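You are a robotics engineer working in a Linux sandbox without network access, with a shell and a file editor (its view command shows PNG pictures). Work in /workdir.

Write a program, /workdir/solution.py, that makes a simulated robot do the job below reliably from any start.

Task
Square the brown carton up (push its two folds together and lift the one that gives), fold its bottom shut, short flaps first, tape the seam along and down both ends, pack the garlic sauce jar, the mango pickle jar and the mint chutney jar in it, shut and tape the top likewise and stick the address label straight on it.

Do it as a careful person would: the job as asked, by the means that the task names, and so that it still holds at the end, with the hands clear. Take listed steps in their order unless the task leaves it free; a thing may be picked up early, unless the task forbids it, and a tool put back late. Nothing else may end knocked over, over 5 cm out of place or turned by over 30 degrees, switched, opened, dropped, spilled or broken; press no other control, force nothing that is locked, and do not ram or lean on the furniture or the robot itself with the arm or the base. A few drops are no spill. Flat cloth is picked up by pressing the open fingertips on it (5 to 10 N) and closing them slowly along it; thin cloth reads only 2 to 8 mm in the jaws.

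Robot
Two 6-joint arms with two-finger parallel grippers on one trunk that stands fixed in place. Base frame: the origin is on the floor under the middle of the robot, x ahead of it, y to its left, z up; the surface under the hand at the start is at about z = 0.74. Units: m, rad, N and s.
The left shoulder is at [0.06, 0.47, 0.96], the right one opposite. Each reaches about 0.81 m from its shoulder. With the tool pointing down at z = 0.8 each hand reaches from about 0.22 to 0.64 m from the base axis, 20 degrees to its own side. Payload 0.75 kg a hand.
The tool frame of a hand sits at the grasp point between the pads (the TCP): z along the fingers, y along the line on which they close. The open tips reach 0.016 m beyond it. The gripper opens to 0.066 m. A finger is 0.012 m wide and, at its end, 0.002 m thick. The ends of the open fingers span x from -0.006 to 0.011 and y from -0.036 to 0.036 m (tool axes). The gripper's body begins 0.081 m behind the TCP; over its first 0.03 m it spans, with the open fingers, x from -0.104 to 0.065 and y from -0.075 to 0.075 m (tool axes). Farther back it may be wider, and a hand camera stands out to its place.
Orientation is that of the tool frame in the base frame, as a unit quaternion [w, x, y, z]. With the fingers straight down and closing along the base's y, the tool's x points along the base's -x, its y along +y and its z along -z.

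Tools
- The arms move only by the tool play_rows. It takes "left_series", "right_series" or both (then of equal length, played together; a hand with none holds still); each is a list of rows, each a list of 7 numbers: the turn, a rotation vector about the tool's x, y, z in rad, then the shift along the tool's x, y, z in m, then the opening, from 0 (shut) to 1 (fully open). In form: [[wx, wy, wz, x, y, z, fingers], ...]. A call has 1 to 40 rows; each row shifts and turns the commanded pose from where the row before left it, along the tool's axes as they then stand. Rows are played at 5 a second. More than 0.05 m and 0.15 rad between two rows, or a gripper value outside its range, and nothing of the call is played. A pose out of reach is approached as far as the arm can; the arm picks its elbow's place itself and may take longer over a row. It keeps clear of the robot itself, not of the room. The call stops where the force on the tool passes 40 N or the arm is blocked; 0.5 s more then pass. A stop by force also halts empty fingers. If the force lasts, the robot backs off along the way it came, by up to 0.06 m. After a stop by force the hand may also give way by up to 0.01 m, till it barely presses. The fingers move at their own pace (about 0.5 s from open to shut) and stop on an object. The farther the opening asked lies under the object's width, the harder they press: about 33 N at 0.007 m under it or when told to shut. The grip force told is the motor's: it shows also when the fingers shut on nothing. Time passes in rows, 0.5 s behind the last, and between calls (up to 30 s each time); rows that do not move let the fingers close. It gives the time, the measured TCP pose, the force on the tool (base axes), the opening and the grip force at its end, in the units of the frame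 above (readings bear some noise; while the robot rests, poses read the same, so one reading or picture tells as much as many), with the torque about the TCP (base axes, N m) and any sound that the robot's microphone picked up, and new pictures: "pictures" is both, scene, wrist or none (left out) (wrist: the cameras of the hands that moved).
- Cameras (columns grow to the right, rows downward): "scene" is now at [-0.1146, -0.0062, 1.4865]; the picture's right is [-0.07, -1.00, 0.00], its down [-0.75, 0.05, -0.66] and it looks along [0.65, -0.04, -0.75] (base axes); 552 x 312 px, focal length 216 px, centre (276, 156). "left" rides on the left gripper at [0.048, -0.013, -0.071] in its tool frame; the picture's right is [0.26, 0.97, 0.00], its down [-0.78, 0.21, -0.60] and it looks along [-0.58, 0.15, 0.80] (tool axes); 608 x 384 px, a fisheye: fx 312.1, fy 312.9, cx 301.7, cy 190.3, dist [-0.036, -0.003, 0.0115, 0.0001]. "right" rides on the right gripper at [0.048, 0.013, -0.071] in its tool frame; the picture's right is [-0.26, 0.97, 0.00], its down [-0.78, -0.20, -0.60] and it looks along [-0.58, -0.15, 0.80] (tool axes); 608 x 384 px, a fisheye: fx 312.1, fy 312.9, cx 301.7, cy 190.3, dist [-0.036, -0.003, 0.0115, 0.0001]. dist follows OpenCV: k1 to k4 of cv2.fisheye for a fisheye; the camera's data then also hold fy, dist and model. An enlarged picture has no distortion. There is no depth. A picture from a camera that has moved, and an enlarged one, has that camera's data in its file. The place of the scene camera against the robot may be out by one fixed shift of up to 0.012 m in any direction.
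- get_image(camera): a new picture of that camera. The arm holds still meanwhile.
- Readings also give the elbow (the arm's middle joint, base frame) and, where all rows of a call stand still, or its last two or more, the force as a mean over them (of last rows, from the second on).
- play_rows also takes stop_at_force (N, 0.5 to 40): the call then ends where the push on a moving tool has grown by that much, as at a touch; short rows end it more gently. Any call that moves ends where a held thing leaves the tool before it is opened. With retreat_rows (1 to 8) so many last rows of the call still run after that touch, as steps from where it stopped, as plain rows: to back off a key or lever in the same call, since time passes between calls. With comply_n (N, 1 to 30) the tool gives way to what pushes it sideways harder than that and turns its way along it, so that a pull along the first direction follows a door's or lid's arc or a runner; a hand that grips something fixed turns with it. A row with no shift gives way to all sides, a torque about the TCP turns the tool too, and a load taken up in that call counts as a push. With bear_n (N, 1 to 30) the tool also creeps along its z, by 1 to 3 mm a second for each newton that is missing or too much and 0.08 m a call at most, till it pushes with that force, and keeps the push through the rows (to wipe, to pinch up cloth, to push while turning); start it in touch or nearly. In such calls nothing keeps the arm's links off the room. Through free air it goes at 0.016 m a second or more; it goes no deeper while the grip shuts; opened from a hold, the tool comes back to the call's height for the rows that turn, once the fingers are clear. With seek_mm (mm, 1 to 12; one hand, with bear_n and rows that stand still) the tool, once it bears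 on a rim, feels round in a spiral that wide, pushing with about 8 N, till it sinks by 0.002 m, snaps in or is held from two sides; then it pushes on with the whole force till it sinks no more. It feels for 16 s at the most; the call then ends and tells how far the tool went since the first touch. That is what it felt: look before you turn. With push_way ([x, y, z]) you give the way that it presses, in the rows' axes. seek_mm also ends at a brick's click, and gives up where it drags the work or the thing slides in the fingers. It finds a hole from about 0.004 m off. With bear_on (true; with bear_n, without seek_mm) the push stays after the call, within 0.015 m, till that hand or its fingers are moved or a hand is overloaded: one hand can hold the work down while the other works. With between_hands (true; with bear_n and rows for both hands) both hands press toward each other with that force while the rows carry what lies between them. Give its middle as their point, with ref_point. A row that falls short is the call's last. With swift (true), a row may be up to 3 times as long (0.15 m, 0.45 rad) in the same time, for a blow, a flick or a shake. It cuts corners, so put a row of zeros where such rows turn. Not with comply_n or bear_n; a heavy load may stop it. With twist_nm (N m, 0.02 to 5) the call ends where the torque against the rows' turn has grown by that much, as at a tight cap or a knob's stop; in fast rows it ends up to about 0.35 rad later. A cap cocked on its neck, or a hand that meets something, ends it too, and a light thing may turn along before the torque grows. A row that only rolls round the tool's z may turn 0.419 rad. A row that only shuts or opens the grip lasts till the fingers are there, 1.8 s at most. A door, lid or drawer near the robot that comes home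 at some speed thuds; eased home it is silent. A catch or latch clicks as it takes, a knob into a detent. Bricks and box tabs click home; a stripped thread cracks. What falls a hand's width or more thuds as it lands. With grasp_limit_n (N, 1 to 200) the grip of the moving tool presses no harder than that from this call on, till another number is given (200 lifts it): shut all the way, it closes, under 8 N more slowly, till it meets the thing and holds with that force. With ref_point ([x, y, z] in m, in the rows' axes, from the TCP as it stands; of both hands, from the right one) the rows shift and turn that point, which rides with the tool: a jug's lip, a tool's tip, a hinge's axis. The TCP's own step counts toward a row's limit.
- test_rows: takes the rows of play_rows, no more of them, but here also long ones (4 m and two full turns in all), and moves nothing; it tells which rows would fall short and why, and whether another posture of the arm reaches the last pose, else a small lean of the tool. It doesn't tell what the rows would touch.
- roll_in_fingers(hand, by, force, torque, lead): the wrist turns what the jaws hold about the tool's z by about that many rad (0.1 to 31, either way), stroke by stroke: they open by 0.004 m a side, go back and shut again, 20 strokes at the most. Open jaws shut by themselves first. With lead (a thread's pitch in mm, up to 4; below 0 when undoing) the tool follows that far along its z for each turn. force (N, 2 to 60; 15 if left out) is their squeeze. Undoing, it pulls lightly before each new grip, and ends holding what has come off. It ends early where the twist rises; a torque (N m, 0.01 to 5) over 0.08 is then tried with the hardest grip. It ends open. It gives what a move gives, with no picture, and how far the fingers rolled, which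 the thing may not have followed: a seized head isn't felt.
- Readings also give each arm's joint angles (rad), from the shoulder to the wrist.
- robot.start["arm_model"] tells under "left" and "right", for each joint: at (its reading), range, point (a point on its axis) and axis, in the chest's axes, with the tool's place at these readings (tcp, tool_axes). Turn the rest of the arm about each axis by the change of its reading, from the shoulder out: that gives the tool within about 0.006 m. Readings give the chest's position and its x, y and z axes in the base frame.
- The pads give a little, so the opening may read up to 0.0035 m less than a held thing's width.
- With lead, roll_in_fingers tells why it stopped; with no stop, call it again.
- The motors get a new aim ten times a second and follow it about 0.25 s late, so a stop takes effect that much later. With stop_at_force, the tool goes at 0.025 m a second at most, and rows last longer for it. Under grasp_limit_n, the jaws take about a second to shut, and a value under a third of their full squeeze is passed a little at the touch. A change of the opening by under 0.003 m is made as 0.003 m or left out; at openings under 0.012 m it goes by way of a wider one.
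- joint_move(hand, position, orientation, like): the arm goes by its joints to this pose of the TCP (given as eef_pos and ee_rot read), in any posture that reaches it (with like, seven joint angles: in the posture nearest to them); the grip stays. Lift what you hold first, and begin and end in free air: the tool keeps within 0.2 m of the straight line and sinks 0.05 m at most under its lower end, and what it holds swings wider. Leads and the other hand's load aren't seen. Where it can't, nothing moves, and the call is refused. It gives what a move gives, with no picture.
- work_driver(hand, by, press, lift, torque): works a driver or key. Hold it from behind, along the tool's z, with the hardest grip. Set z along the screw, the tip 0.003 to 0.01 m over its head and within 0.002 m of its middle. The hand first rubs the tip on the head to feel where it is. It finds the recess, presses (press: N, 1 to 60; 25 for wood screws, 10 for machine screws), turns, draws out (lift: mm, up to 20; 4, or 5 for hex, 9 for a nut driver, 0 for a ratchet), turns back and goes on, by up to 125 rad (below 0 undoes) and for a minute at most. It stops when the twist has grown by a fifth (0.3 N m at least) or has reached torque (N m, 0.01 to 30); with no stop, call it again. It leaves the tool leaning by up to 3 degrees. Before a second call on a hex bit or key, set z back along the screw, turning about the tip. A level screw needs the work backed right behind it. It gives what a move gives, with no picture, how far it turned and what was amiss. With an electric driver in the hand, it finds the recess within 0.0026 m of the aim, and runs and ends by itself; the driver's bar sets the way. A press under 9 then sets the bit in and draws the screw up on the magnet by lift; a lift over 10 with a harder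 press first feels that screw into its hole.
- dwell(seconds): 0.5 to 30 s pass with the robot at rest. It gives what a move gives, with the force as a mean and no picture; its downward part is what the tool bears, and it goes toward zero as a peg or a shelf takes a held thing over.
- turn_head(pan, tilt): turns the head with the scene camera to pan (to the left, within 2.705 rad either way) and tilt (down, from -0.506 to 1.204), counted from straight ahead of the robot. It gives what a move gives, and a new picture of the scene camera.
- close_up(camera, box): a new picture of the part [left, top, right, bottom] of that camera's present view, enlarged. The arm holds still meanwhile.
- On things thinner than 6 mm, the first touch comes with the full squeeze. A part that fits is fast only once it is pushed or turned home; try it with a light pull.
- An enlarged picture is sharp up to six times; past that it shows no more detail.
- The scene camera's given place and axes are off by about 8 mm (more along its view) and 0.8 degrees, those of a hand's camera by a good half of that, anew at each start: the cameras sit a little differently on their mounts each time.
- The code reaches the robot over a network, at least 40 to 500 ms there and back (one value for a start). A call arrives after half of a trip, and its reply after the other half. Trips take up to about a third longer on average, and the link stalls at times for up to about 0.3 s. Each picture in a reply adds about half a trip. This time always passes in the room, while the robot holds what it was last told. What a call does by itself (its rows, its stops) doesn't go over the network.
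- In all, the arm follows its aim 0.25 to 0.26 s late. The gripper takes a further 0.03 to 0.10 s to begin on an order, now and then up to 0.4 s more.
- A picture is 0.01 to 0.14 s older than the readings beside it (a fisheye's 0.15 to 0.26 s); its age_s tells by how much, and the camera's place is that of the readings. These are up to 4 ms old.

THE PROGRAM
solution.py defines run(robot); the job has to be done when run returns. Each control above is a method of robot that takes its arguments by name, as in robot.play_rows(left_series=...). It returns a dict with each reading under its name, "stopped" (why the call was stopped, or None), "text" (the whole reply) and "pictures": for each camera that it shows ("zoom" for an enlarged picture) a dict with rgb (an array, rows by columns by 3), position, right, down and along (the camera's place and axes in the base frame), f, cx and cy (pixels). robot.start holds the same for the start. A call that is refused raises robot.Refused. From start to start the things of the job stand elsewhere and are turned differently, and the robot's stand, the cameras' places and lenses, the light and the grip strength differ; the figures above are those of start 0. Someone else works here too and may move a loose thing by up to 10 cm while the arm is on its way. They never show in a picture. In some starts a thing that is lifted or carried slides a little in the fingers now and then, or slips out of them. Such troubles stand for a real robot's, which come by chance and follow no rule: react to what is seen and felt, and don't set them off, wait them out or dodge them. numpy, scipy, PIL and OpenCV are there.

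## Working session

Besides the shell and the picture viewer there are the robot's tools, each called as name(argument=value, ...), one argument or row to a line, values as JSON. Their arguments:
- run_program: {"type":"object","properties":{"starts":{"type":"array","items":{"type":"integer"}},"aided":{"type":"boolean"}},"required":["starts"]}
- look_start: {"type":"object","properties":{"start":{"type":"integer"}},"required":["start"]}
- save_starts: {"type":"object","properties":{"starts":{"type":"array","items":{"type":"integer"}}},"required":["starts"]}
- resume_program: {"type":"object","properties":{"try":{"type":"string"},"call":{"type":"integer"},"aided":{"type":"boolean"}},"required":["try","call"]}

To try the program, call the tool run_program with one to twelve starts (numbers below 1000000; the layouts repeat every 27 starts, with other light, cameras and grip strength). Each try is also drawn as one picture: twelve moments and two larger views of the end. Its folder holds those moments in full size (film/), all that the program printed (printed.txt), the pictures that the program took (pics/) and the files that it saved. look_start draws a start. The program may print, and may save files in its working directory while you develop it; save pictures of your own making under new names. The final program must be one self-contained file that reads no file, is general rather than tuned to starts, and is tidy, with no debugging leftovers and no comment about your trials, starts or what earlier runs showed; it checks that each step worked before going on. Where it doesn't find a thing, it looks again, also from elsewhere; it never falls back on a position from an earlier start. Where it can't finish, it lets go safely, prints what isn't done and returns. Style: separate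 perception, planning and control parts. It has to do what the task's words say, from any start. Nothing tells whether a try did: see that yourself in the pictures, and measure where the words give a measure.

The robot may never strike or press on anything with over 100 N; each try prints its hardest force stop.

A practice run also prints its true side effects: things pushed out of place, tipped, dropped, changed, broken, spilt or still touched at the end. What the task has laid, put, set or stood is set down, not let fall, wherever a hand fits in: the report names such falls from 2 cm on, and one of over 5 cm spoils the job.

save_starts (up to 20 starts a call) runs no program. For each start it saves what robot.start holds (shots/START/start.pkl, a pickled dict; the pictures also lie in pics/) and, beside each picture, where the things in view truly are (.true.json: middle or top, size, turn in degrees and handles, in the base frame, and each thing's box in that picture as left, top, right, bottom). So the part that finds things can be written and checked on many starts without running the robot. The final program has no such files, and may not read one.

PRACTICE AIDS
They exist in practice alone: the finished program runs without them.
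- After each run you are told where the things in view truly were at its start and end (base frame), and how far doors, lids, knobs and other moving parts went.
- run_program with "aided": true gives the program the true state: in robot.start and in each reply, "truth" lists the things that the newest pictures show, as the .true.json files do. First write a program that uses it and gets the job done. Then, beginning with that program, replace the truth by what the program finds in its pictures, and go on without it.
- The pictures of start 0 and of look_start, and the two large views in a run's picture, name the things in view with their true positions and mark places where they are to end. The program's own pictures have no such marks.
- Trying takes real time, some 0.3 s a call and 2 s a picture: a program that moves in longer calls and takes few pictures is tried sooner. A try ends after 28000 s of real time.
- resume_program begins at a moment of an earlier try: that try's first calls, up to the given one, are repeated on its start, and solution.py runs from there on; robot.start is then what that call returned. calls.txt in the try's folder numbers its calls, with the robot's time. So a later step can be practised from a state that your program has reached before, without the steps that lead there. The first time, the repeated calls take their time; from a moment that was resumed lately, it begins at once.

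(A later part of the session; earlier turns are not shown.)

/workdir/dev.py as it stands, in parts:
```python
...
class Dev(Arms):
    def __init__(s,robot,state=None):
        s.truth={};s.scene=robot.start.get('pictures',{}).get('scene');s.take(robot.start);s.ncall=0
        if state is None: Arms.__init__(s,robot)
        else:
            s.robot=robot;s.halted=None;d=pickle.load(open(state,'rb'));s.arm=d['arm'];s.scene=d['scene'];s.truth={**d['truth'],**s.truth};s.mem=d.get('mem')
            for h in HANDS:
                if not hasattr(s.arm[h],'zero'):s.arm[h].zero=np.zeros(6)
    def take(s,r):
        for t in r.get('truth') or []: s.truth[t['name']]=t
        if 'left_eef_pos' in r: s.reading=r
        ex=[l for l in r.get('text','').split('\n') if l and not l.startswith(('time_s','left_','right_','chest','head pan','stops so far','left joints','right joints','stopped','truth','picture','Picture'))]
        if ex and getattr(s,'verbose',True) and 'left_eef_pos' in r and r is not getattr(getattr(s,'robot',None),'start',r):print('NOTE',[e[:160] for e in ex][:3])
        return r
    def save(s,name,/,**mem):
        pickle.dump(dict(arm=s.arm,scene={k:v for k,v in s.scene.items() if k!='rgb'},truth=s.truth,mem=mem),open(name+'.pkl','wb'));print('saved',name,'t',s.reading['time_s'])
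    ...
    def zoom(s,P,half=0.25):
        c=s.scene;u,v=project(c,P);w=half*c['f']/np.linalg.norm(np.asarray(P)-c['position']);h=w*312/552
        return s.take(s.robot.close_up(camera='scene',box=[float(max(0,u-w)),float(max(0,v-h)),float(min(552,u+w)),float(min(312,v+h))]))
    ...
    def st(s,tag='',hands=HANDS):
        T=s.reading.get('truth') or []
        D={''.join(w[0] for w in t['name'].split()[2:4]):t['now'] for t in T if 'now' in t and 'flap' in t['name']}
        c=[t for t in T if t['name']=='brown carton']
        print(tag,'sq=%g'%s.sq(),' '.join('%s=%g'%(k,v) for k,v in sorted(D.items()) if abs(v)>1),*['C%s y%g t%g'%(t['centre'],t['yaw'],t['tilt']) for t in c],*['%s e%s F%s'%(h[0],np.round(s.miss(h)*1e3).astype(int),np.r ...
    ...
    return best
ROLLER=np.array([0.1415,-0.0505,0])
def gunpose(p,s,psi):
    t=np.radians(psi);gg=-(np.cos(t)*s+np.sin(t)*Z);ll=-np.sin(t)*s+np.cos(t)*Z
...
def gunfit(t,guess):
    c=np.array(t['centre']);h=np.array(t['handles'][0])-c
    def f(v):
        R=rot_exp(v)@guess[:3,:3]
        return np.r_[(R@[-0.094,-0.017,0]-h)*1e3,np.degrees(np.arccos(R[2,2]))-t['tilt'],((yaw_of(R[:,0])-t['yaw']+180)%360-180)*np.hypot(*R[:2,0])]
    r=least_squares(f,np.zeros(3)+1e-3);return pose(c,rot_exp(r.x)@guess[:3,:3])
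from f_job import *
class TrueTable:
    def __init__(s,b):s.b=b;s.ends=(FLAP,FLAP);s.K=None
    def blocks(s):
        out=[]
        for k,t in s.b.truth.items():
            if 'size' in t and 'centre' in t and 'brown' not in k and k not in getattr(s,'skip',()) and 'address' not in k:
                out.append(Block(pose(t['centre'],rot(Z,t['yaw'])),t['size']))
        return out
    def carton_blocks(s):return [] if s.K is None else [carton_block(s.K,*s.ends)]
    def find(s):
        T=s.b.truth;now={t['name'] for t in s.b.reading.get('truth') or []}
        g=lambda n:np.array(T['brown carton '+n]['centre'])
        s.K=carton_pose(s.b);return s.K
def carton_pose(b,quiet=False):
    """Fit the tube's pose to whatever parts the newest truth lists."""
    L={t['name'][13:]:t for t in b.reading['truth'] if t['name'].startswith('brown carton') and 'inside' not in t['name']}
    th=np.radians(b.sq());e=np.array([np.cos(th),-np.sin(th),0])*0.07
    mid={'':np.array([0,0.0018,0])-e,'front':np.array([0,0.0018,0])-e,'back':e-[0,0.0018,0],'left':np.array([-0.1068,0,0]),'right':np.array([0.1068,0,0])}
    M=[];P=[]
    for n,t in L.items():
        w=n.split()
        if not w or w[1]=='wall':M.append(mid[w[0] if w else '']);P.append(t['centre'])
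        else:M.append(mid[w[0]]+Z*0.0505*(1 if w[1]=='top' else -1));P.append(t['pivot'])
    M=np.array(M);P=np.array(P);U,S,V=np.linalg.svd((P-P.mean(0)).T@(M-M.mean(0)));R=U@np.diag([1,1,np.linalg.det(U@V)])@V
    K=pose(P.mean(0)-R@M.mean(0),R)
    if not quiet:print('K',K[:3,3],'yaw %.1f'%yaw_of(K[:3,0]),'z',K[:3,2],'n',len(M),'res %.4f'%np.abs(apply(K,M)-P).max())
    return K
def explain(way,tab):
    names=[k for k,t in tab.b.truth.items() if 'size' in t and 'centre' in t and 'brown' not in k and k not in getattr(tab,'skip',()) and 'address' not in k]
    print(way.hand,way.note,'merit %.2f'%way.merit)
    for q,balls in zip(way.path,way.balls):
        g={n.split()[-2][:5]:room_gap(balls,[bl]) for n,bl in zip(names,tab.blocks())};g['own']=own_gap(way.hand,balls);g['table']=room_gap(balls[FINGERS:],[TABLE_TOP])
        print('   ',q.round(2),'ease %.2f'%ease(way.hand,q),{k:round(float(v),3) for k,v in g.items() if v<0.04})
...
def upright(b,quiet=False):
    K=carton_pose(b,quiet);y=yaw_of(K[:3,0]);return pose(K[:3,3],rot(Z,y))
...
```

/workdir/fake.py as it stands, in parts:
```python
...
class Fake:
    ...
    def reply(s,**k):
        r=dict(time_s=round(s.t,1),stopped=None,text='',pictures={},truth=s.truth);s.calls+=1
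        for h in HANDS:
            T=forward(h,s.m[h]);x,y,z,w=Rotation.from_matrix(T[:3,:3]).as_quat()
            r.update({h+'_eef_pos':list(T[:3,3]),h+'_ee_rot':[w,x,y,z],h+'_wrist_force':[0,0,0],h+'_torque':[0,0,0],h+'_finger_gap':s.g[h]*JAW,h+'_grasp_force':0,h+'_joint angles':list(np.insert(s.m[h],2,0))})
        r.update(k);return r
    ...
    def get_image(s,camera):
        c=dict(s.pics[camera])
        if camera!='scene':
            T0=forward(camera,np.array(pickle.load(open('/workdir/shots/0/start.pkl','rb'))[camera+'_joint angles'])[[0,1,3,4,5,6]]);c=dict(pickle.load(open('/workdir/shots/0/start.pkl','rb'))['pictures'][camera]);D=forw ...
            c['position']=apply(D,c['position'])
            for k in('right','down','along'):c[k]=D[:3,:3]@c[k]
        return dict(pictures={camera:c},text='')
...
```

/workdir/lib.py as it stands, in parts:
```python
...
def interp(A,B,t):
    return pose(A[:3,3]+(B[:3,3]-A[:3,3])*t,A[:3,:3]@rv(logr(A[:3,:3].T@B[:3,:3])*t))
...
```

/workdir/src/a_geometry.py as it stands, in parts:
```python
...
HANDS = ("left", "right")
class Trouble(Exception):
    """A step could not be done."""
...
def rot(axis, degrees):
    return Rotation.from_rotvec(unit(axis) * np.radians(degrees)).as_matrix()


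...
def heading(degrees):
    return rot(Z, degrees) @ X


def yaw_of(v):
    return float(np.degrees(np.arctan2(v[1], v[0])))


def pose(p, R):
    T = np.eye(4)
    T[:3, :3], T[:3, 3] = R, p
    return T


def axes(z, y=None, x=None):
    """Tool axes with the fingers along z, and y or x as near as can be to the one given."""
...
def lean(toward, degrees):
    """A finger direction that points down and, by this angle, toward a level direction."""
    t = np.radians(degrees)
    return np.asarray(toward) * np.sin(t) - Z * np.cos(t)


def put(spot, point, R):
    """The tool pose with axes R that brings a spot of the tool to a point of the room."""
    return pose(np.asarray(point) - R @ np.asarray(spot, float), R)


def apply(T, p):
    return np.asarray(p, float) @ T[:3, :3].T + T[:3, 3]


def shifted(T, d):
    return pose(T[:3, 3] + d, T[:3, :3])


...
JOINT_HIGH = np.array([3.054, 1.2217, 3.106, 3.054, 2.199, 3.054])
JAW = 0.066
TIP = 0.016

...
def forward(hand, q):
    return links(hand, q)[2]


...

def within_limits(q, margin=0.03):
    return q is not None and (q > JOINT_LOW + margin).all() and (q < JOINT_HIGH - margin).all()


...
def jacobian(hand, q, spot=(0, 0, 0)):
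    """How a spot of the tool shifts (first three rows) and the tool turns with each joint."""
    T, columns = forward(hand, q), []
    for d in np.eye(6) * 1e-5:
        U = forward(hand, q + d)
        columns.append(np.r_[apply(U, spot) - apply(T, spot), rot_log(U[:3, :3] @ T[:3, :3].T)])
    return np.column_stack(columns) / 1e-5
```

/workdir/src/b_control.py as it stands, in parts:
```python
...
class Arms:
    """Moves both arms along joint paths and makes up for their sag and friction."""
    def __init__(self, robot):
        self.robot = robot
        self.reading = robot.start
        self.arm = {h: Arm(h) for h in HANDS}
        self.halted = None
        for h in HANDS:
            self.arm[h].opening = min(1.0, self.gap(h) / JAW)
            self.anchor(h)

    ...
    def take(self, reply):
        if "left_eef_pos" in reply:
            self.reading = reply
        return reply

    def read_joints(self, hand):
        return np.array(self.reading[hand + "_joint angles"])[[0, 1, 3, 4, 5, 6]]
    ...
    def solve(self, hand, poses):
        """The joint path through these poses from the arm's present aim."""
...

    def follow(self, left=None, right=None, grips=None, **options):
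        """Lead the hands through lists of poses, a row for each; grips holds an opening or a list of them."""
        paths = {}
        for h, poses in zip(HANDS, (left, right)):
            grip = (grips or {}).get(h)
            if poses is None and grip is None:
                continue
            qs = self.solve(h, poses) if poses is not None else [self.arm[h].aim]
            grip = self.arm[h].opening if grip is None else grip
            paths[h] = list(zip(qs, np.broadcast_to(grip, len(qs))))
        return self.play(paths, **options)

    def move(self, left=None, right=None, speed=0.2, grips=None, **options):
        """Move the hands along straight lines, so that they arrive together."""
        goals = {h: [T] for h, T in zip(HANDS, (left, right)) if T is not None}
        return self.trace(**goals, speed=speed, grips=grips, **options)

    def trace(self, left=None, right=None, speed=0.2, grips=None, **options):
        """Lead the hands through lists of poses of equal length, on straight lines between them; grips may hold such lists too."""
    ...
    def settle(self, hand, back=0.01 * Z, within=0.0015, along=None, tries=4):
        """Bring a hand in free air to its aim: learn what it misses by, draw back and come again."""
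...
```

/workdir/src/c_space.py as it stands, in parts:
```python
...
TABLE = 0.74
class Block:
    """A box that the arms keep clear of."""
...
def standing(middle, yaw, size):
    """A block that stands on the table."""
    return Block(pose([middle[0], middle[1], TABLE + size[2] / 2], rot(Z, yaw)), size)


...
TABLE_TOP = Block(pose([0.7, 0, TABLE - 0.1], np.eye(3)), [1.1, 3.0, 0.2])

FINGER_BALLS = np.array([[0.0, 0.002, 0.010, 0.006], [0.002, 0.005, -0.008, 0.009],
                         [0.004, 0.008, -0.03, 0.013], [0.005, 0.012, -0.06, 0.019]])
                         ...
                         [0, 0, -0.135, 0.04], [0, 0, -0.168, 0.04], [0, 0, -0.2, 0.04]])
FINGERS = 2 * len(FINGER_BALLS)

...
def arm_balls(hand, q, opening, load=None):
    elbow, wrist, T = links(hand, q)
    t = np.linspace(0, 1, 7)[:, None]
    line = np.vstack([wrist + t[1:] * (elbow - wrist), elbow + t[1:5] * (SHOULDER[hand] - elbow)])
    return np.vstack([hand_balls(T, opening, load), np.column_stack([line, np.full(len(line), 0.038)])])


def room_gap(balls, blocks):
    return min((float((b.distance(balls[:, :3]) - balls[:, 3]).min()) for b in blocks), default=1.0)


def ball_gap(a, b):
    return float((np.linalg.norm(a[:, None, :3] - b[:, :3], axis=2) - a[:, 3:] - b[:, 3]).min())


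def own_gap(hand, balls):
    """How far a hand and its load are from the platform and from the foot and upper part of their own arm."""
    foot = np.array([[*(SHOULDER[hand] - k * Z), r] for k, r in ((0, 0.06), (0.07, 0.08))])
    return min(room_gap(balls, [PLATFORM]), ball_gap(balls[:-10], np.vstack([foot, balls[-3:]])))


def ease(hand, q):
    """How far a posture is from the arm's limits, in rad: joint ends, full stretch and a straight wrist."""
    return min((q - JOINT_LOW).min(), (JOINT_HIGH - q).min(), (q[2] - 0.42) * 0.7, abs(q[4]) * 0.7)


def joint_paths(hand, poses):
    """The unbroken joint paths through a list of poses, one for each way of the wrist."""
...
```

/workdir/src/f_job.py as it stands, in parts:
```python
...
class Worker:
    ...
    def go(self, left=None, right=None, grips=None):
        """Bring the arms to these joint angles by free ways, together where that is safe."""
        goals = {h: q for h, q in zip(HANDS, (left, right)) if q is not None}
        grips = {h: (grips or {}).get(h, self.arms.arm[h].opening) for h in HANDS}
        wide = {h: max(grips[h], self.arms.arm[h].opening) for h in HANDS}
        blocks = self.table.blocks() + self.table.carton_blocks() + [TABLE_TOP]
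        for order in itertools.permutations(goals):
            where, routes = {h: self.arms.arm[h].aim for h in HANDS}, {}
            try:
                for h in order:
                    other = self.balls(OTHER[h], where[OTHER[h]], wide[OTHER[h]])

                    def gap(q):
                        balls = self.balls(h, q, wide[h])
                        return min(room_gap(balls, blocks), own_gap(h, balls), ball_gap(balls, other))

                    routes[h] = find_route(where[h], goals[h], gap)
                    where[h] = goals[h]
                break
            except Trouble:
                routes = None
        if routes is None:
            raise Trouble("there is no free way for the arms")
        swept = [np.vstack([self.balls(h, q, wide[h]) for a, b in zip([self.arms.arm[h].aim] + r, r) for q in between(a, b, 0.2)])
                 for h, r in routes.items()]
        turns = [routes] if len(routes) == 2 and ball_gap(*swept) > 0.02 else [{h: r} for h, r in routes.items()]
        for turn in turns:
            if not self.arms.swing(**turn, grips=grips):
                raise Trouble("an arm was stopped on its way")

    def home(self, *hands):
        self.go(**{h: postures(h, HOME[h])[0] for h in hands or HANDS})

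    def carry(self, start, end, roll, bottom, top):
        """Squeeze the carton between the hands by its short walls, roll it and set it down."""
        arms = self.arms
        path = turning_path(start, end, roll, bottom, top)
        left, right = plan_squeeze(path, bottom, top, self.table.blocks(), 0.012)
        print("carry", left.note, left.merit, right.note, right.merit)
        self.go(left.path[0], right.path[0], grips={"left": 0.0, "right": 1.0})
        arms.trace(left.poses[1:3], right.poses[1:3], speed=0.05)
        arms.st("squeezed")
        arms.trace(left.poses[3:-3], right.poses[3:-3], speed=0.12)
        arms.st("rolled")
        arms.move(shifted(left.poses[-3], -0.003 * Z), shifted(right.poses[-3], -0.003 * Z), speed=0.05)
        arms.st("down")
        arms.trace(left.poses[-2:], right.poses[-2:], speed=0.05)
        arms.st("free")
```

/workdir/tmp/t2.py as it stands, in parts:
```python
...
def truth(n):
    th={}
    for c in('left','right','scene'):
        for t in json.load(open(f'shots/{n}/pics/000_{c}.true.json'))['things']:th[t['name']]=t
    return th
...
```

View /workdir/tmp/m.png

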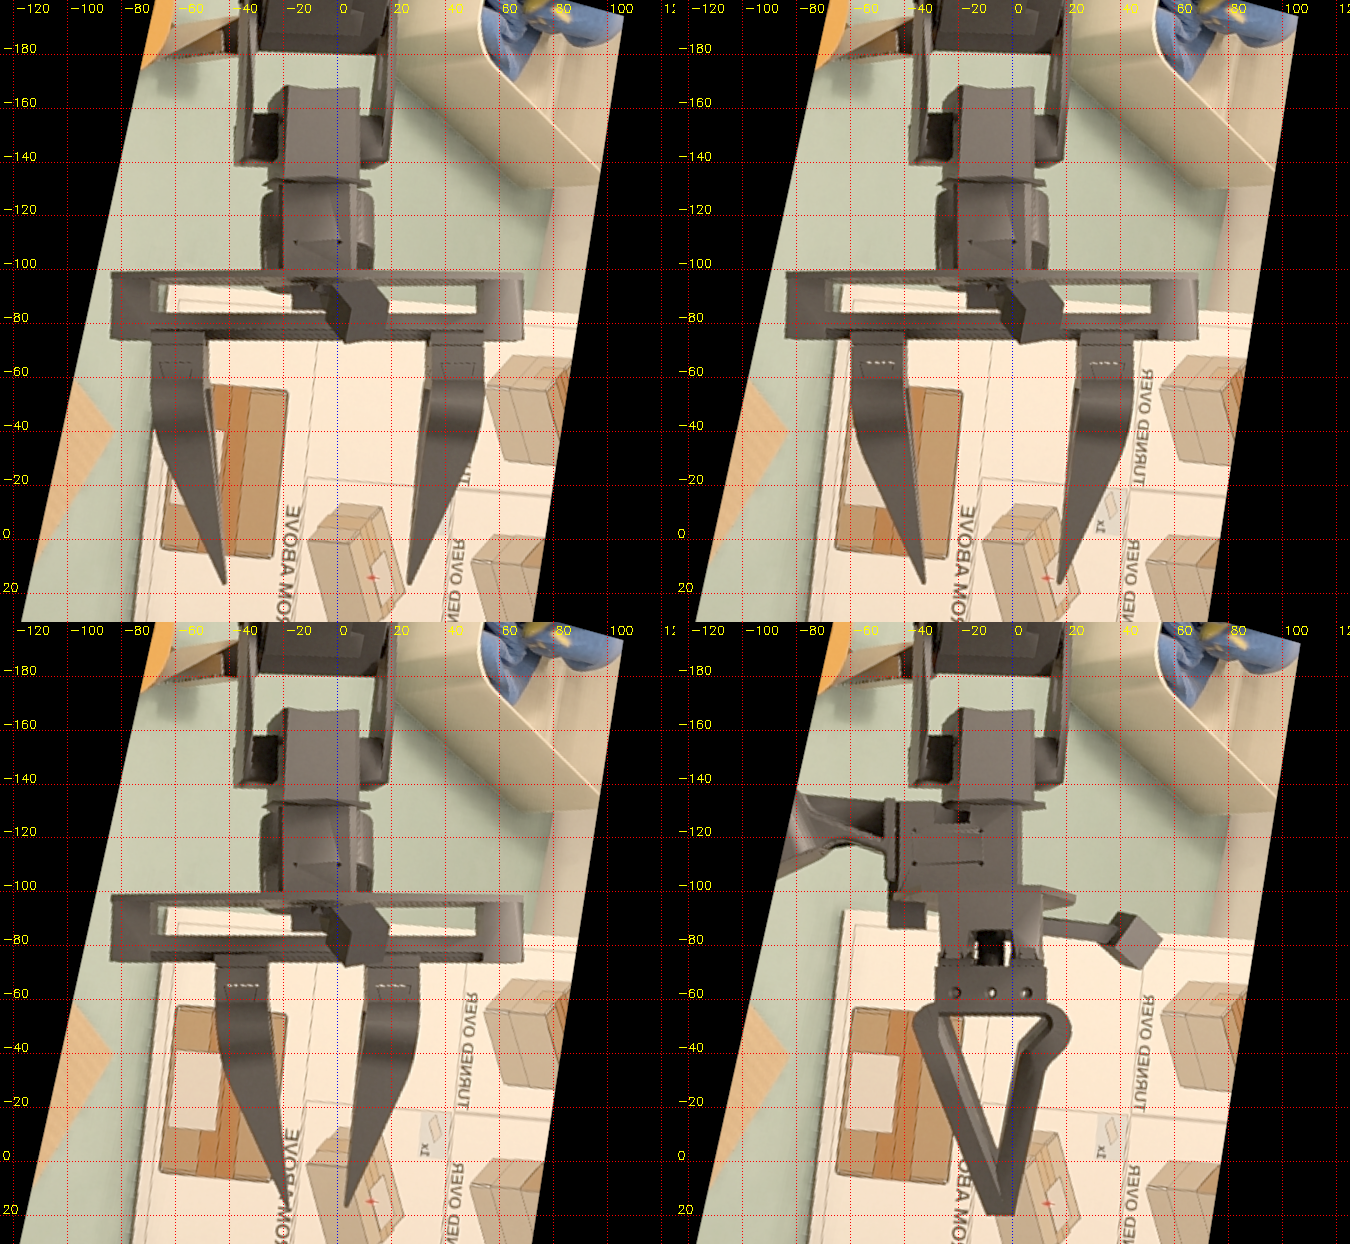

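```bash
cd /workdir
python3 - <<'E'
import re
p='/workdir/src/c_space.py';t=open(p).read()
a=t.index('FINGER_BALLS = ');b=t.index('FINGERS = ')
t=t[:a]+'''FINGER_BALLS = np.array([[0.0, 0.001, 0.010, 0.006], [0.0, 0.005, -0.006, 0.011], [0.0, 0.017, -0.064, 0.016]]
                        + [[s * x, y, z, 0.012] for s in (-1, 1) for x, y, z in ((0.009, 0.012, -0.027), (0.016, 0.017, -0.05))])
HAND_BALLS = np.array([[0, y, -0.088, 0.021] for y in (-0.057, -0.028, 0, 0.028, 0.057)]
                      + [[0.052, y, -0.081, 0.013] for y in (-0.013, 0.013)]
                      + [[-0.05, 0, -0.122, 0.02], [-0.083, 0, -0.114, 0.028],
                         [-0.008, 0, -0.118, 0.03], [0, 0, -0.16, 0.035], [0, 0, -0.2, 0.04]])
'''+t[b:]
open(p,'w').write(t)
p='/workdir/src/a_geometry.py';t=open(p).read()
t=t.replace("JAW = 0.066\n","JOINT_STIFFNESS = np.array([300.0, 350.0, 380.0, 90.0, 90.0, 15.0])\nJAW = 0.066\n")
t=t.replace("def within_limits(q, margin=0.03):","def within_limits(q, margin=0.09):")
open(p,'w').write(t)
p='/workdir/src/b_control.py';t=open(p).read()
t=t.replace('''    def follow(self,''','''    def bearing(self, hand, poses, forces, spot=(0, 0, TIP)):
        """The poses to lead the soft arm through so that a spot of the tool, stopped at the poses given, presses with these forces."""
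        forces = np.broadcast_to(forces, (len(poses), 3))
        return [forward(hand, q + force @ jacobian(hand, q, spot)[:3] / JOINT_STIFFNESS) for q, force in zip(self.solve(hand, poses), forces)]

    def follow(self,''')
t=t.replace('''        self.halted = None
        for h in HANDS:
            self.arm[h].opening = min''','''        self.halted = None
        self.heard = []
        for h in HANDS:
            self.arm[h].opening = min''')
t=t.replace('''            self.reading = reply
        return reply''','''            self.reading = reply
        for sounds in re.findall(r"heard: (.*)", reply["text"]):
            self.heard += sounds.split(", ")
        return reply''')
open(p,'w').write(t)
p='/workdir/dev.py';t=open(p).read()
t=t.replace("        s.truth={};s.scene=","        s.heard=[];s.truth={};s.scene=")
t=t.replace("        if 'left_eef_pos' in r: s.reading=r\n","        Arms.take(s,{'text':'',**r})\n")
open(p,'w').write(t)
E
cat > src/d_plan.py <<'E'
from c_space import *

# ======================================================================
# Planning: the carton and the tape gun
# ======================================================================

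HINGE_LONG, HINGE_SHORT, CARD = 0.21, 0.14, 0.0037
HALF = np.array([HINGE_LONG / 2 + CARD, HINGE_SHORT / 2 + CARD, 0.0505])
FLAP, SLOT = 0.0705, 0.003
FAR, RIGHT, NEAR, LEFT = range(4)
OUTWARD = (Y, X, -Y, -X)
OPEN, AJAR, SHUT = (0, 0, 0, 0), (45, 88, 45, 88), (90, 90, 90, 90)


class Carton:
    """The carton's pose, the angle between its walls and the fold angles of its flaps, by side.

    Its frame lies in the middle of its walls, x along it to the right. The upper flaps are those at +z."""

    def __init__(self, K, lower=OPEN, upper=OPEN, square=90.0):
        self.K, self.lower, self.upper, self.square = K, lower, upper, square

    def but(self, **changes):
        return Carton(**{**vars(self), **changes})

    def panels(self):
        """Poses and half sizes of the four walls, the lower flaps and the upper flaps."""
        e = HINGE_SHORT / 2 * heading(-self.square)
        corners = [-e - X * HINGE_LONG / 2, -e + X * HINGE_LONG / 2, e + X * HINGE_LONG / 2, e - X * HINGE_LONG / 2]
        poses, halves = np.tile(np.eye(4), (12, 1, 1)), np.zeros((12, 3))
        for i in range(4):
            a, b = corners[i], corners[(i + 1) % 4]
            length = np.linalg.norm(b - a)
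            along = (b - a) / length
            out = np.array([-along[1], along[0], 0])
            middle, height = (a + b) / 2 + out * CARD / 2, HALF[2] - CARD * (i % 2)
            poses[i, :3], halves[i] = np.column_stack([along, out, Z, middle]), [length / 2, CARD / 2, height]
            for k, end, angles in ((4, -1, self.lower), (8, 1, self.upper)):
                t = np.radians(angles[i])
                up, face = end * Z * np.cos(t) - out * np.sin(t), out * np.cos(t) + end * Z * np.sin(t)
                poses[k + i, :3] = np.column_stack([along * end, face, up, middle + end * height * Z + up * FLAP / 2])
                halves[k + i] = [length / 2 - SLOT, CARD / 2, FLAP / 2]
        return self.K @ poses, halves

    def ends(self):
        """How far the flaps stand out below and above the walls."""
        return [FLAP * np.cos(np.radians(min(angles))) + CARD / 2 * (min(angles) > 10) for angles in (self.lower, self.upper)]

    def block(self):
        """One block round all of it."""
        below, above = self.ends()
        return Block(self.K @ pose([0, 0, (above - below) / 2], np.eye(3)), 2 * HALF + [0, 0, above + below])

    def blocks(self):
        """A block for the walls and the lower flaps, and one for each upper flap that stands up."""
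        poses, halves = self.panels()
        return [self.but(upper=SHUT).block()] + [Block(T, 2 * h) for T, h, a in zip(poses[8:], halves[8:], self.upper) if a < 80]

    def resting_height(self):
        """How high its middle is when it rests on the table with its present axes."""
        (below, above), up = self.ends(), self.K[2, :3]
        return TABLE + np.abs(up[:2]) @ HALF[:2] + max(up[2] * (HALF[2] + below), -up[2] * (HALF[2] + above))

    def placed(self, middle, yaw, roll=0.0):
        """The carton at rest at this place, rolled about its length from standing."""
        carton = self.but(K=pose([middle[0], middle[1], 0], rot(Z, yaw) @ rot(X, roll)))
        carton.K[2, 3] = carton.resting_height()
        return carton

    def turned_over(self):
        """The same carton, told from its other end."""
        lower, upper = ([a[NEAR], a[RIGHT], a[FAR], a[LEFT]] for a in (self.upper, self.lower))
        return Carton(self.K @ pose([0, 0, 0], rot(X, 180)), lower, upper, 180 - self.square)

    def yaw(self):
        return yaw_of(self.K[:3, 0])

    def path_to(self, goal, roll=0.0):
        """The carton's states as it is slid to a goal or, with a roll about its length, lifted, rolled and set down."""
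        start, yaw = self.K, (goal.yaw() - self.yaw() + 180) % 360 - 180
        path = []
        for t in np.linspace(0, 1, int(max(abs(roll) / 15, abs(yaw) / 12, 1)) + 2):
            state = self.but(K=pose(start[:3, 3] * (1 - t) + goal.K[:3, 3] * t, rot(Z, yaw * t) @ start[:3, :3] @ rot(X, roll * t)))
            if roll:
                state.K[2, 3] = max(state.resting_height() + 0.02, TABLE + 0.13)
            path.append(state)
        return [self] + path + [goal] if roll else path


# The gun's frame lies in its middle: x from the handle to the nose, z from its side plate to its roll.
ROLLER, ROLLER_RADIUS = np.array([0.1415, -0.0505, 0.0]), 0.012
GUN_BALLS = np.array([[0.035 + 0.03 * np.cos(t), 0.008 + 0.03 * np.sin(t), 0, 0.031] for t in np.radians(np.arange(0, 360, 60))]
                     + [[0.1415, -0.0505, z, 0.014] for z in (-0.016, 0.016)] + [[0.105, -0.035, z, 0.02] for z in (-0.012, 0.012)]
                     + [[x, -0.017, 0, 0.018] for x in (-0.05, -0.08, -0.11, -0.14)])


def gun_grip(flip, slant=26.0):
    """The tool's pose in the gun's frame when it holds the handle."""
    return pose([-0.04, -0.017, -0.007], axes(lean(X, slant), y=flip * Y))


def held_balls(grip, balls):
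    return np.column_stack([apply(np.linalg.inv(grip), balls[:, :3]), balls[:, 3]])


# ======================================================================
# Planning: the hands' ways
# ======================================================================

class Way:
    """A joint path for one hand and how good it is: 1 with room and ease to spare, under 0 if it cannot be taken."""

    def __init__(self, hand, poses, path, opening, load, merit, note):
        self.hand, self.poses, self.path, self.merit, self.note = hand, poses, path, merit, note
        self.grips = list(np.broadcast_to(opening, len(poses)))
        self.balls = [arm_balls(hand, q, g, load) for q, g in zip(path, self.grips)]


def find_ways(hand, choices, opening, blocks, work=None, load=None):
    """Ways for (poses, cost, note) choices, the best first. work holds, for each pose, blocks that only fingers and load may touch."""
    ways = []
    for poses, cost, note in choices:
        for path in joint_paths(hand, poses):
            merit = min(min(ease(hand, q) for q in path) / 0.25, 1.0)
            if merit < 0:
                continue
            way = Way(hand, poses, path, opening, load, merit, note)
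            gaps = [room_gap(np.vstack(way.balls), blocks)] + [own_gap(hand, b) for b in way.balls]
            for i, balls in enumerate(way.balls):
                gaps.append(0.01 + room_gap(balls[FINGERS:FINGERS + len(HAND_BALLS)], [TABLE_TOP] + (work[i] if work else [])))
            way.merit = min(merit, min(gaps) / 0.03)
            if way.merit > 0:
                way.merit -= cost
                ways.append(way)
    return best_first(ways)


def best_first(ways):
    return sorted(ways, key=lambda w: -w.merit)


def pair_ways(lefts, rights, most=12):
    """The best two ways that keep the arms apart when they are taken in step."""
    best = None
    for a, b in itertools.product(lefts[:most], rights[:most]):
        merit = min(a.merit, b.merit) + 0.2 * max(a.merit, b.merit)
        if best is None or merit > best[0]:
            gap = min(ball_gap(p, q) for p, q in zip(a.balls, b.balls))
            merit += min(gap / 0.03 - 1, 0)
            if gap > 0 and (best is None or merit > best[0]):
                best = (merit, a, b)
    if best is None:
        raise Trouble("the hands find no way round the carton")
    return best[1:]


def way_beside(ways, balls):
    """The best of these ways that keeps clear of the other arm's balls."""
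    for way in ways:
        way.merit += min(ball_gap(np.vstack(way.balls), balls) / 0.03 - 1, 0)
    ways = [way for way in best_first(ways) if ball_gap(np.vstack(way.balls), balls) > 0.005]
    if not ways:
        raise Trouble("the hands are in each other's way")
    return ways[0]


def on_end_wall(carton, side, spot, R, gap):
    normal = side * carton.K[:3, 0]
    return put([0, 0, TIP], apply(carton.K, [side * HALF[0], *spot]) + normal * (gap + 0.006 * abs(R[:, 0] @ normal)), R)


def squeeze_steps(path):
    """The carton's state, the fingertips' distance from it and the share of the way done, as the hands come, carry and leave."""
    states = [path[0]] * 2 + path + [path[-1]] * 2
    return list(zip(states, [0.03, 0.01] + [0.0] * len(path) + [0.01, 0.03], np.clip((np.arange(len(states)) - 2) / (len(path) - 1), 0, 1)))


def plan_slide(path, blocks):
    """Ways for sliding the standing carton between the open hands, which press on its end walls."""
    steps, ways = squeeze_steps(path), []
    for hand, side in zip(HANDS, (-1, 1)):
        choices = []
        for first, last, flip in itertools.product((25, 40, 55, 70), (25, 40, 55, 70), (1, -1)):
            poses = [on_end_wall(c, side, (0, 0.02), axes(lean(-side * c.K[:3, 0], first + (last - first) * t), y=flip * c.K[:3, 1]), gap)
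                     for c, gap, t in steps]
            poses = [shifted(poses[0], 0.03 * Z)] + poses[1:-1] + [shifted(poses[-1], 0.03 * Z)]
            choices.append((poses, 0.002 * (140 - first - last + abs(first - last)), (first, last, flip)))
        ways.append(find_ways(hand, choices, 1.0, blocks, [c.blocks() for c, _, _ in steps]))
    return pair_ways(*ways)


def plan_pinch(path, side, end, blocks):
    """Ways for carrying the carton by the long flap on one side (+1 far, -1 near) at one end (+1 upper, -1 lower)."""
    ways = []
    for hand in HANDS:
        choices = []
        for slant, flip, aside in itertools.product(range(-45, 46, 15), (1, -1), (0, 0.04)):
            R = axes(rot(Y, slant) @ (-end * Z), y=flip * Y)
            G = put([0, 0, TIP], [-aside * np.sign(R[0, 2]), side * (HALF[1] - CARD / 2), end * (HALF[2] + FLAP - 0.032)], R)
            back = shifted(G, end * 0.06 * Z)
            choices.append(([path[0].K @ back] + [c.K @ G for c in path] + [path[-1].K @ back], 0.003 * abs(slant) + 3 * aside, (slant, flip, aside)))
        ways += find_ways(hand, choices, 1.0, blocks, [[c.block()] for c in [path[0]] + path + [path[-1]]])
    return best_first(ways)


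class Lid:
    """Hand poses for work on the upper end of the standing carton. Its frame lies in the middle of the rim."""

    # The tape's track: the roller's place along and over the lid, the handle's rise, and the push along and upward.
    STROKE = ((0.155, 0.03, 105, 0, 0), (0.135, -0.04, 112, 0, 0), (0.1207, -0.04, 112, -7, 0), (0.1207, 0.0, 108, -7, 0),
              (0.1207, 0.018, 100, -1, 0), (0.1, 0.024, 90, 0, 0), (0.1, 0.014, 85, 0, -10), (0.04, 0.014, 72, 0, -10),
              (-0.03, 0.014, 55, 0, -9), (-0.085, 0.014, 42, 0, -8),
              (-0.106, 0.014, 38, 0, -7), (-0.118, 0.018, 36, 0, 0), (-0.127, 0.002, 35, 0, 0), (-0.1207, -0.004, 35, 6, 0),
              (-0.1207, -0.044, 35, 6, 0), (-0.125, -0.04, 48, 0, 0), (-0.16, 0.04, 55, 0, 0))
    TACKED, CROSSED = 8, 10

    def __init__(self, carton, half_turn=False):
        self.carton = carton.but(K=carton.K @ pose([0, 0, 0], rot(Z, 180 * half_turn)))
        self.T = self.carton.K @ pose(HALF[2] * Z, np.eye(3))

    def blocks(self, angles):
        return self.carton.but(upper=angles).blocks()

    @staticmethod
    def on_flap(side, angle, radius):
        """A point on the outer face of a flap that is folded by this angle, and the face's normal."""
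        out, t = OUTWARD[side], np.radians(angle)
        hinge = out * (HALF[1 - side % 2] - CARD / 2) - Z * CARD * (side % 2)
        normal = out * np.cos(t) + Z * np.sin(t)
        return hinge + radius * (Z * np.cos(t) - out * np.sin(t)) + normal * CARD / 2, normal

    def touch(self, point, normal, R, finger=0.0):
        return self.T @ put([0, finger, TIP], point + normal * 0.006 * abs(R[:, 0] @ normal), R)

    def fold(self, side, angles, flip, radius=0.052):
        """Fingertips that lead a flap through these angles, always nearly square to it, from a pose clear of it."""
        out, poses = OUTWARD[side], []
        for angle, gap in [(angles[0], 0.04)] + [(a, 0.0) for a in angles]:
            point, normal = self.on_flap(side, angle, radius)
            poses.append(self.touch(point + gap * normal, normal, axes(lean(-out, np.interp(angle, [0, 60, 90], [78, 30, 15])), x=flip * out)))
        return poses

    def hook(self, flip, rise):
        """Poses, openings and flap angles as one finger holds the right flap down and the other starts the far flap over it."""
        keys = [((0.064, 0.028, 0.1), (0.09, 0.122), 14, 0), ((0.064, 0.028, 0.03), (0.09, 0.052), 14, 0),
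                ((0.064, 0.028, -0.008), (0.09, 0.014), 14, 0), ((0.064, 0.026, -0.009), (0.072, 0.031), 14, 0),
                ((0.064, 0.016, -0.011), (0.053, 0.03), 8, 25), ((0.064, 0.006, -0.013), (0.031, 0.027), 0, 48),
                ((0.064, 0.014, -0.003), (0.06, 0.036), 0, 20), ((0.066, 0.012, 0.02), (0.068, 0.05), 0, 20), ((0.075, 0.008, 0.11), (0.064, 0.14), 0, 20)]
        poses, grips = [], []
        for inner, outer, yaw, _ in keys:
            z = lean(-heading(yaw), 90 - rise)
            span = np.r_[0, np.subtract(outer, inner[1:])]
            span[0] = -(span @ z) / z[0]
            gap = min(np.linalg.norm(span), JAW)
            poses.append(self.T @ put([0, -flip * gap / 2, TIP], inner, axes(z, y=flip * span)))
            grips.append(gap / JAW)
        return poses, grips, [key[3] for key in keys]

    def shut(self, flip, rise, yaw):
        """Poses and flap angles as the shut fingers, coming from the right, lead the far flap down and leave it."""
        R = axes(lean(-heading(yaw), 90 - rise), y=flip * rot(Z, yaw) @ Y)
        poses, angles = [], (25, 25, 40, 55, 70, 85, 100, 55)
        for angle, gap in zip(angles, (0.04, 0.012, 0, 0, 0, 0, 0, 0.05)):
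            point, normal = self.on_flap(FAR, angle, 0.054)
            poses.append(self.touch(point + gap * normal + X * 0.012 * (angle / 90) ** 2, normal, R))
        return poses, angles

    def holds(self, spots, turns, above):
        """Choices of open fingertips over and on the lid, leaning this many degrees round from its length."""
        choices = []
        for (x, y), turn, slant, flip in itertools.product(spots, turns, (20, 30, 40, 50), (1, -1)):
            R = axes(lean(heading(turn), slant), y=flip * heading(turn + 90))
            choices.append(([self.touch(np.array([x, y, CARD / 2 + h]), Z, R) for h in (above, 0.0)], 0.005 * slant, (x, y, turn, slant, flip)))
        return choices

    def stroke(self, grip):
        """Poses of the hand that leads the gun up the right wall, over the lid and down the left wall, and the roller's pushes."""
        poses, pushes = [], []
        for x, z, rise, along, up in self.STROKE:
            gun = put(ROLLER, [x, 0, z], rot(Y, rise) @ np.column_stack([X, Z, -Y]))
            poses.append(self.T @ gun @ grip)
            pushes.append(self.T[:3, :3] @ [along, 0, up])
        return poses, pushes


def plan_taping(carton, grips, blocks):
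    """The gun hand's way, and the other hand's ways for holding the flaps shut at first and the carton still at last."""
    lid = Lid(carton)
    strokes = [way for i, grip in enumerate(grips) for way in find_ways(
        "right", [(lid.stroke(grip)[0], 0, i)], 0.33, blocks, [lid.blocks(SHUT)] * len(lid.STROKE), held_balls(grip, GUN_BALLS))]
    if not strokes:
        raise Trouble("the gun cannot be led over the carton")
    stroke, flat = best_first(strokes)[0], [lid.blocks(SHUT)] * 2
    first = [(p, cost + 0.01 * abs(note[2]), note) for p, cost, note in lid.holds([(-0.035, 0), (-0.06, 0)], (-15, 0, 15), 0.09)]
    last = lid.holds([(x, y) for x in (-0.04, 0.0, 0.04) for y in (0, 0.03)], (-90, -60, -30), 0.05)
    return (stroke, way_beside(find_ways("left", first, 1.0, blocks, flat), np.vstack(stroke.balls[:lid.TACKED])),
            way_beside(find_ways("left", last, 1.0, blocks, flat), np.vstack(stroke.balls[lid.CROSSED - 1:])))
E
python3 - <<'E'
p='/workdir/src/f_job.py';t=open(p).read()
t=t[:t.index('    def carry(')]
t=t.replace("self.table.blocks() + self.table.carton_blocks() + [TABLE_TOP]","self.table.blocks() + [self.table.carton.block(), TABLE_TOP]")
t+='''
class Job(Worker):
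    """The steps of the job."""

    def slide(self, middle, yaw):
        """Slide the standing carton to a place between both hands."""
        arms, carton = self.arms, self.table.carton
        path = carton.path_to(carton.placed(middle, yaw))
        ways = plan_slide(path, self.table.blocks())
        arms.note("slide", *ways)
        self.go(*[way.path[0] for way in ways], grips=dict.fromkeys(HANDS, 1.0))
        pushes = np.array([c.K[:3, 0] * 5.0 * (gap == 0) for c, gap, _ in squeeze_steps(path)])
        left, right = (arms.bearing(way.hand, way.poses, side * pushes) for way, side in zip(ways, (1, -1)))
        arms.trace(left[1:], right[1:], speed=0.07)
        self.table.carton = path[-1]
        self.home()
        self.table.find_carton()

    def take_gun(self, flip):
        arms, grip = self.arms, gun_grip(flip)
        T = self.table.gun @ grip
        way = find_ways("right", [([shifted(T, 0.1 * Z), T], 0, None)], 0.75, self.table.blocks(but="gun"))[0]
        self.go(right=way.path[0], grips={"right": 0.75})
        arms.move(right=shifted(T, 0.025 * Z))
        arms.settle("right")
        arms.move(right=T, speed=0.05)
        arms.grip(right=0.0)
        self.table.gun_lifted = True
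        arms.move(right=way.poses[0], speed=0.1)
        self.gun_grip = self.table.find_gun_grip(grip)
        self.load["right"] = held_balls(self.gun_grip, GUN_BALLS)

    def return_gun(self):
        arms, T = self.arms, self.table.gun @ self.table.find_gun_grip(self.gun_grip)
        way = find_ways("right", [([shifted(T, 0.1 * Z), T], 0, None)], 0.33, self.table.blocks())[0]
        self.go(right=way.path[0])
        arms.trace(right=[shifted(T, 0.02 * Z), shifted(T, -0.002 * Z)], speed=0.06)
        arms.grip(right=0.75)
        self.load["right"], self.table.gun_lifted = None, False
        arms.move(right=way.poses[0], speed=0.1)

    def hold_lid(self, way, force):
        self.go(left=way.path[0], grips={"left": 1.0})
        self.arms.settle("left")
        self.arms.trace(left=[way.poses[1]] + self.arms.bearing("left", way.poses[1:], -force * Z), speed=0.05)

    def leave_lid(self, way):
        self.arms.trace(left=way.poses[::-1], speed=0.06)

    def tape(self):
        """Lay one strip from the right wall over the seam to the left wall."""
        arms, table = self.arms, self.table
        flips = (1, -1)
        stroke = plan_taping(table.carton, [gun_grip(flip, 30) for flip in flips], table.blocks(but="gun"))[0]
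        self.take_gun(flips[stroke.note])
        stroke, first, last = plan_taping(table.carton, [self.gun_grip], table.blocks())
        arms.note("tape", stroke, first, last)
        lid = Lid(table.carton)
        self.go(right=stroke.path[0])
        self.hold_lid(first, 20.0)
        table.carton = table.carton.but(upper=SHUT)
        self.gun_grip = table.find_gun_grip(self.gun_grip)
        poses = arms.bearing("right", *lid.stroke(self.gun_grip), apply(np.linalg.inv(self.gun_grip), ROLLER))
        arms.roll(lid, self.gun_grip, poses, 1, lid.TACKED)
        self.leave_lid(first)
        self.home("left")
        arms.roll(lid, self.gun_grip, poses, lid.TACKED, lid.CROSSED)
        self.hold_lid(last, 20.0)
        arms.roll(lid, self.gun_grip, poses, lid.CROSSED, None)
        self.leave_lid(last)
        self.home("left")
        self.return_gun()
        self.home("right")
'''
open(p,'w').write(t)
p='/workdir/dev.py';t=open(p).read()
t=t.replace("ROLLER=np.array([0.1415,-0.0505,0])\n","")
a=t.index("class TrueTable:");b=t.index("def carton_pose(")
t=t[:a]+'''class TrueTable:
    def __init__(s,b,carton=None):s.b=b;s.carton=carton;s.gun_lifted=False;s.gun=pose([0.477,-0.486,0.767],rot(Z,16));s.fake=type(b.robot).__name__=='Fake';s.skip=()
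    def named(s,but=None):
        return {k:Block(pose(t['centre'],rot(Z,t['yaw'])),t['size']) for k,t in s.b.truth.items() if 'size' in t and 'centre' in t and 'brown' not in k and 'address' not in k and 'towel' not in k and k not in s.skip and not(but and but in k) and not('gun' in k and s.gun_lifted)}
    def blocks(s,but=None):return list(s.named(but).values())
    def find_carton(s):
        s.b.zoom(s.carton.K[:3,3],0.22)
        if not s.fake:
            K=upright(s.b,True);y=yaw_of(K[:3,0]);y+=180*round((s.carton.yaw()-y)/180);print('carton moved by',((K[:3,3]-s.carton.K[:3,3])*1e3).round(),'%.1f'%(y-s.carton.yaw()));s.carton=s.carton.placed(K[:3,3],y);s.b.st('   ',[])
    def find_gun_grip(s,H):
        b=s.b;b.zoom(b.pose('right')[:3,3],0.25)
        if s.fake:return H
        G=gunfit(b.truth['red tape gun'],b.pose('right')@np.linalg.inv(H));H=np.linalg.inv(G)@b.pose('right')
        print('H',H[:3,3],H[:3,2],H[:3,1],'beta %.1f'%np.degrees(np.arctan2(H[0,2],-H[2,2])));return H
def _note(s,tag,*ways):print(tag,[(w.note,round(float(w.merit),2)) for w in ways])
def _roll(b,lid,H,poses,i0,i1):
    for i in list(range(len(poses)))[i0:i1]:
        b.heard=[];b.verbose=False;b.trace(right=[poses[i]],speed=0.04);G=np.linalg.inv(lid.T)@b.pose('right')@np.linalg.inv(H);line='%d read %s'%(i,(apply(G,ROLLER)*1e3).round())
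        if i in getattr(b,'shots',()):b.zoom(lid.T[:3,3],0.22)
        else:b.take(b.robot.get_image(camera='scene')) if getattr(b,'every',0) else 0
        if any(t['name']=='red tape gun' for t in b.reading['truth']) and type(b.robot).__name__!='Fake':
            G=gunfit(b.truth['red tape gun'],b.pose('right')@np.linalg.inv(H));Hn=np.linalg.inv(G)@b.pose('right');line+=' true %s beta %.1f'%((apply(np.linalg.inv(lid.T)@G,ROLLER)*1e3).round(),np.degrees(np.arctan2(Hn[0,2],-Hn[2,2])))
        c=b.truth['brown carton'];print(line,'t6 %.2f'%(b.reading['right_torque']@b.pose('right')[:3,2]),b.gap('right'),b.heard,c['centre'][:2],c['yaw']);b.verbose=True
Dev.note=_note;Dev.roll=_roll
'''+t[b:]
t=t.replace("""    names=[k for k,t in tab.b.truth.items() if 'size' in t and 'centre' in t and 'brown' not in k and k not in getattr(tab,'skip',()) and 'address' not in k]
""","    names=list(tab.named())\n")
open(p,'w').write(t)
E
cat > solution.py <<'E'
import sys
sys.path.insert(0,'/workdir')
from dev import *
def run(robot):
    b=Dev(robot,'/workdir/runs/055_start0/longs.pkl');tab=TrueTable(b,Carton(None,OPEN,AJAR).placed((0.419,-0.0817),-95.9));j=Job(b,tab)
    b.shots=(2,7,9,14)
    j.slide((0.41,-0.11),-42)
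    b.save('slid',carton=tab.carton)
    j.tape()
    tab.find_carton()
    b.save('taped',carton=tab.carton)
E
python3 fake.py 0 runs/055_start0/longs.pkl 2>&1 | tail -32
```

```text
slide [((70, 70, 1), 1.0), ((25, 25, -1), 0.8)]
saved slid t 16.7
Traceback (most recent call last):
  File "/workdir/fake.py", line 52, in <module>
    runpy.run_path('/workdir/solution.py')['run'](f);print('dry run ok: t=%.0f calls=%d'%(f.t,f.calls))
    ~~~~~~~~~~~~~~~~~~~~~~~~~~~~~~~~~~~~~~~~~~~~~^^^
  File "/workdir/solution.py", line 9, in run
    j.tape()
    ~~~~~~^^
  File "/workdir/src/f_job.py", line 111, in tape
    stroke, first, last = plan_taping(table.carton, [self.gun_grip], table.blocks())
                          ~~~~~~~~~~~^^^^^^^^^^^^^^^^^^^^^^^^^^^^^^^^^^^^^^^^^^^^^^^
  File "/workdir/src/d_plan.py", line 292, in plan_taping
    raise Trouble("the gun cannot be led over the carton")
a_geometry.Trouble: the gun cannot be led over the carton
```

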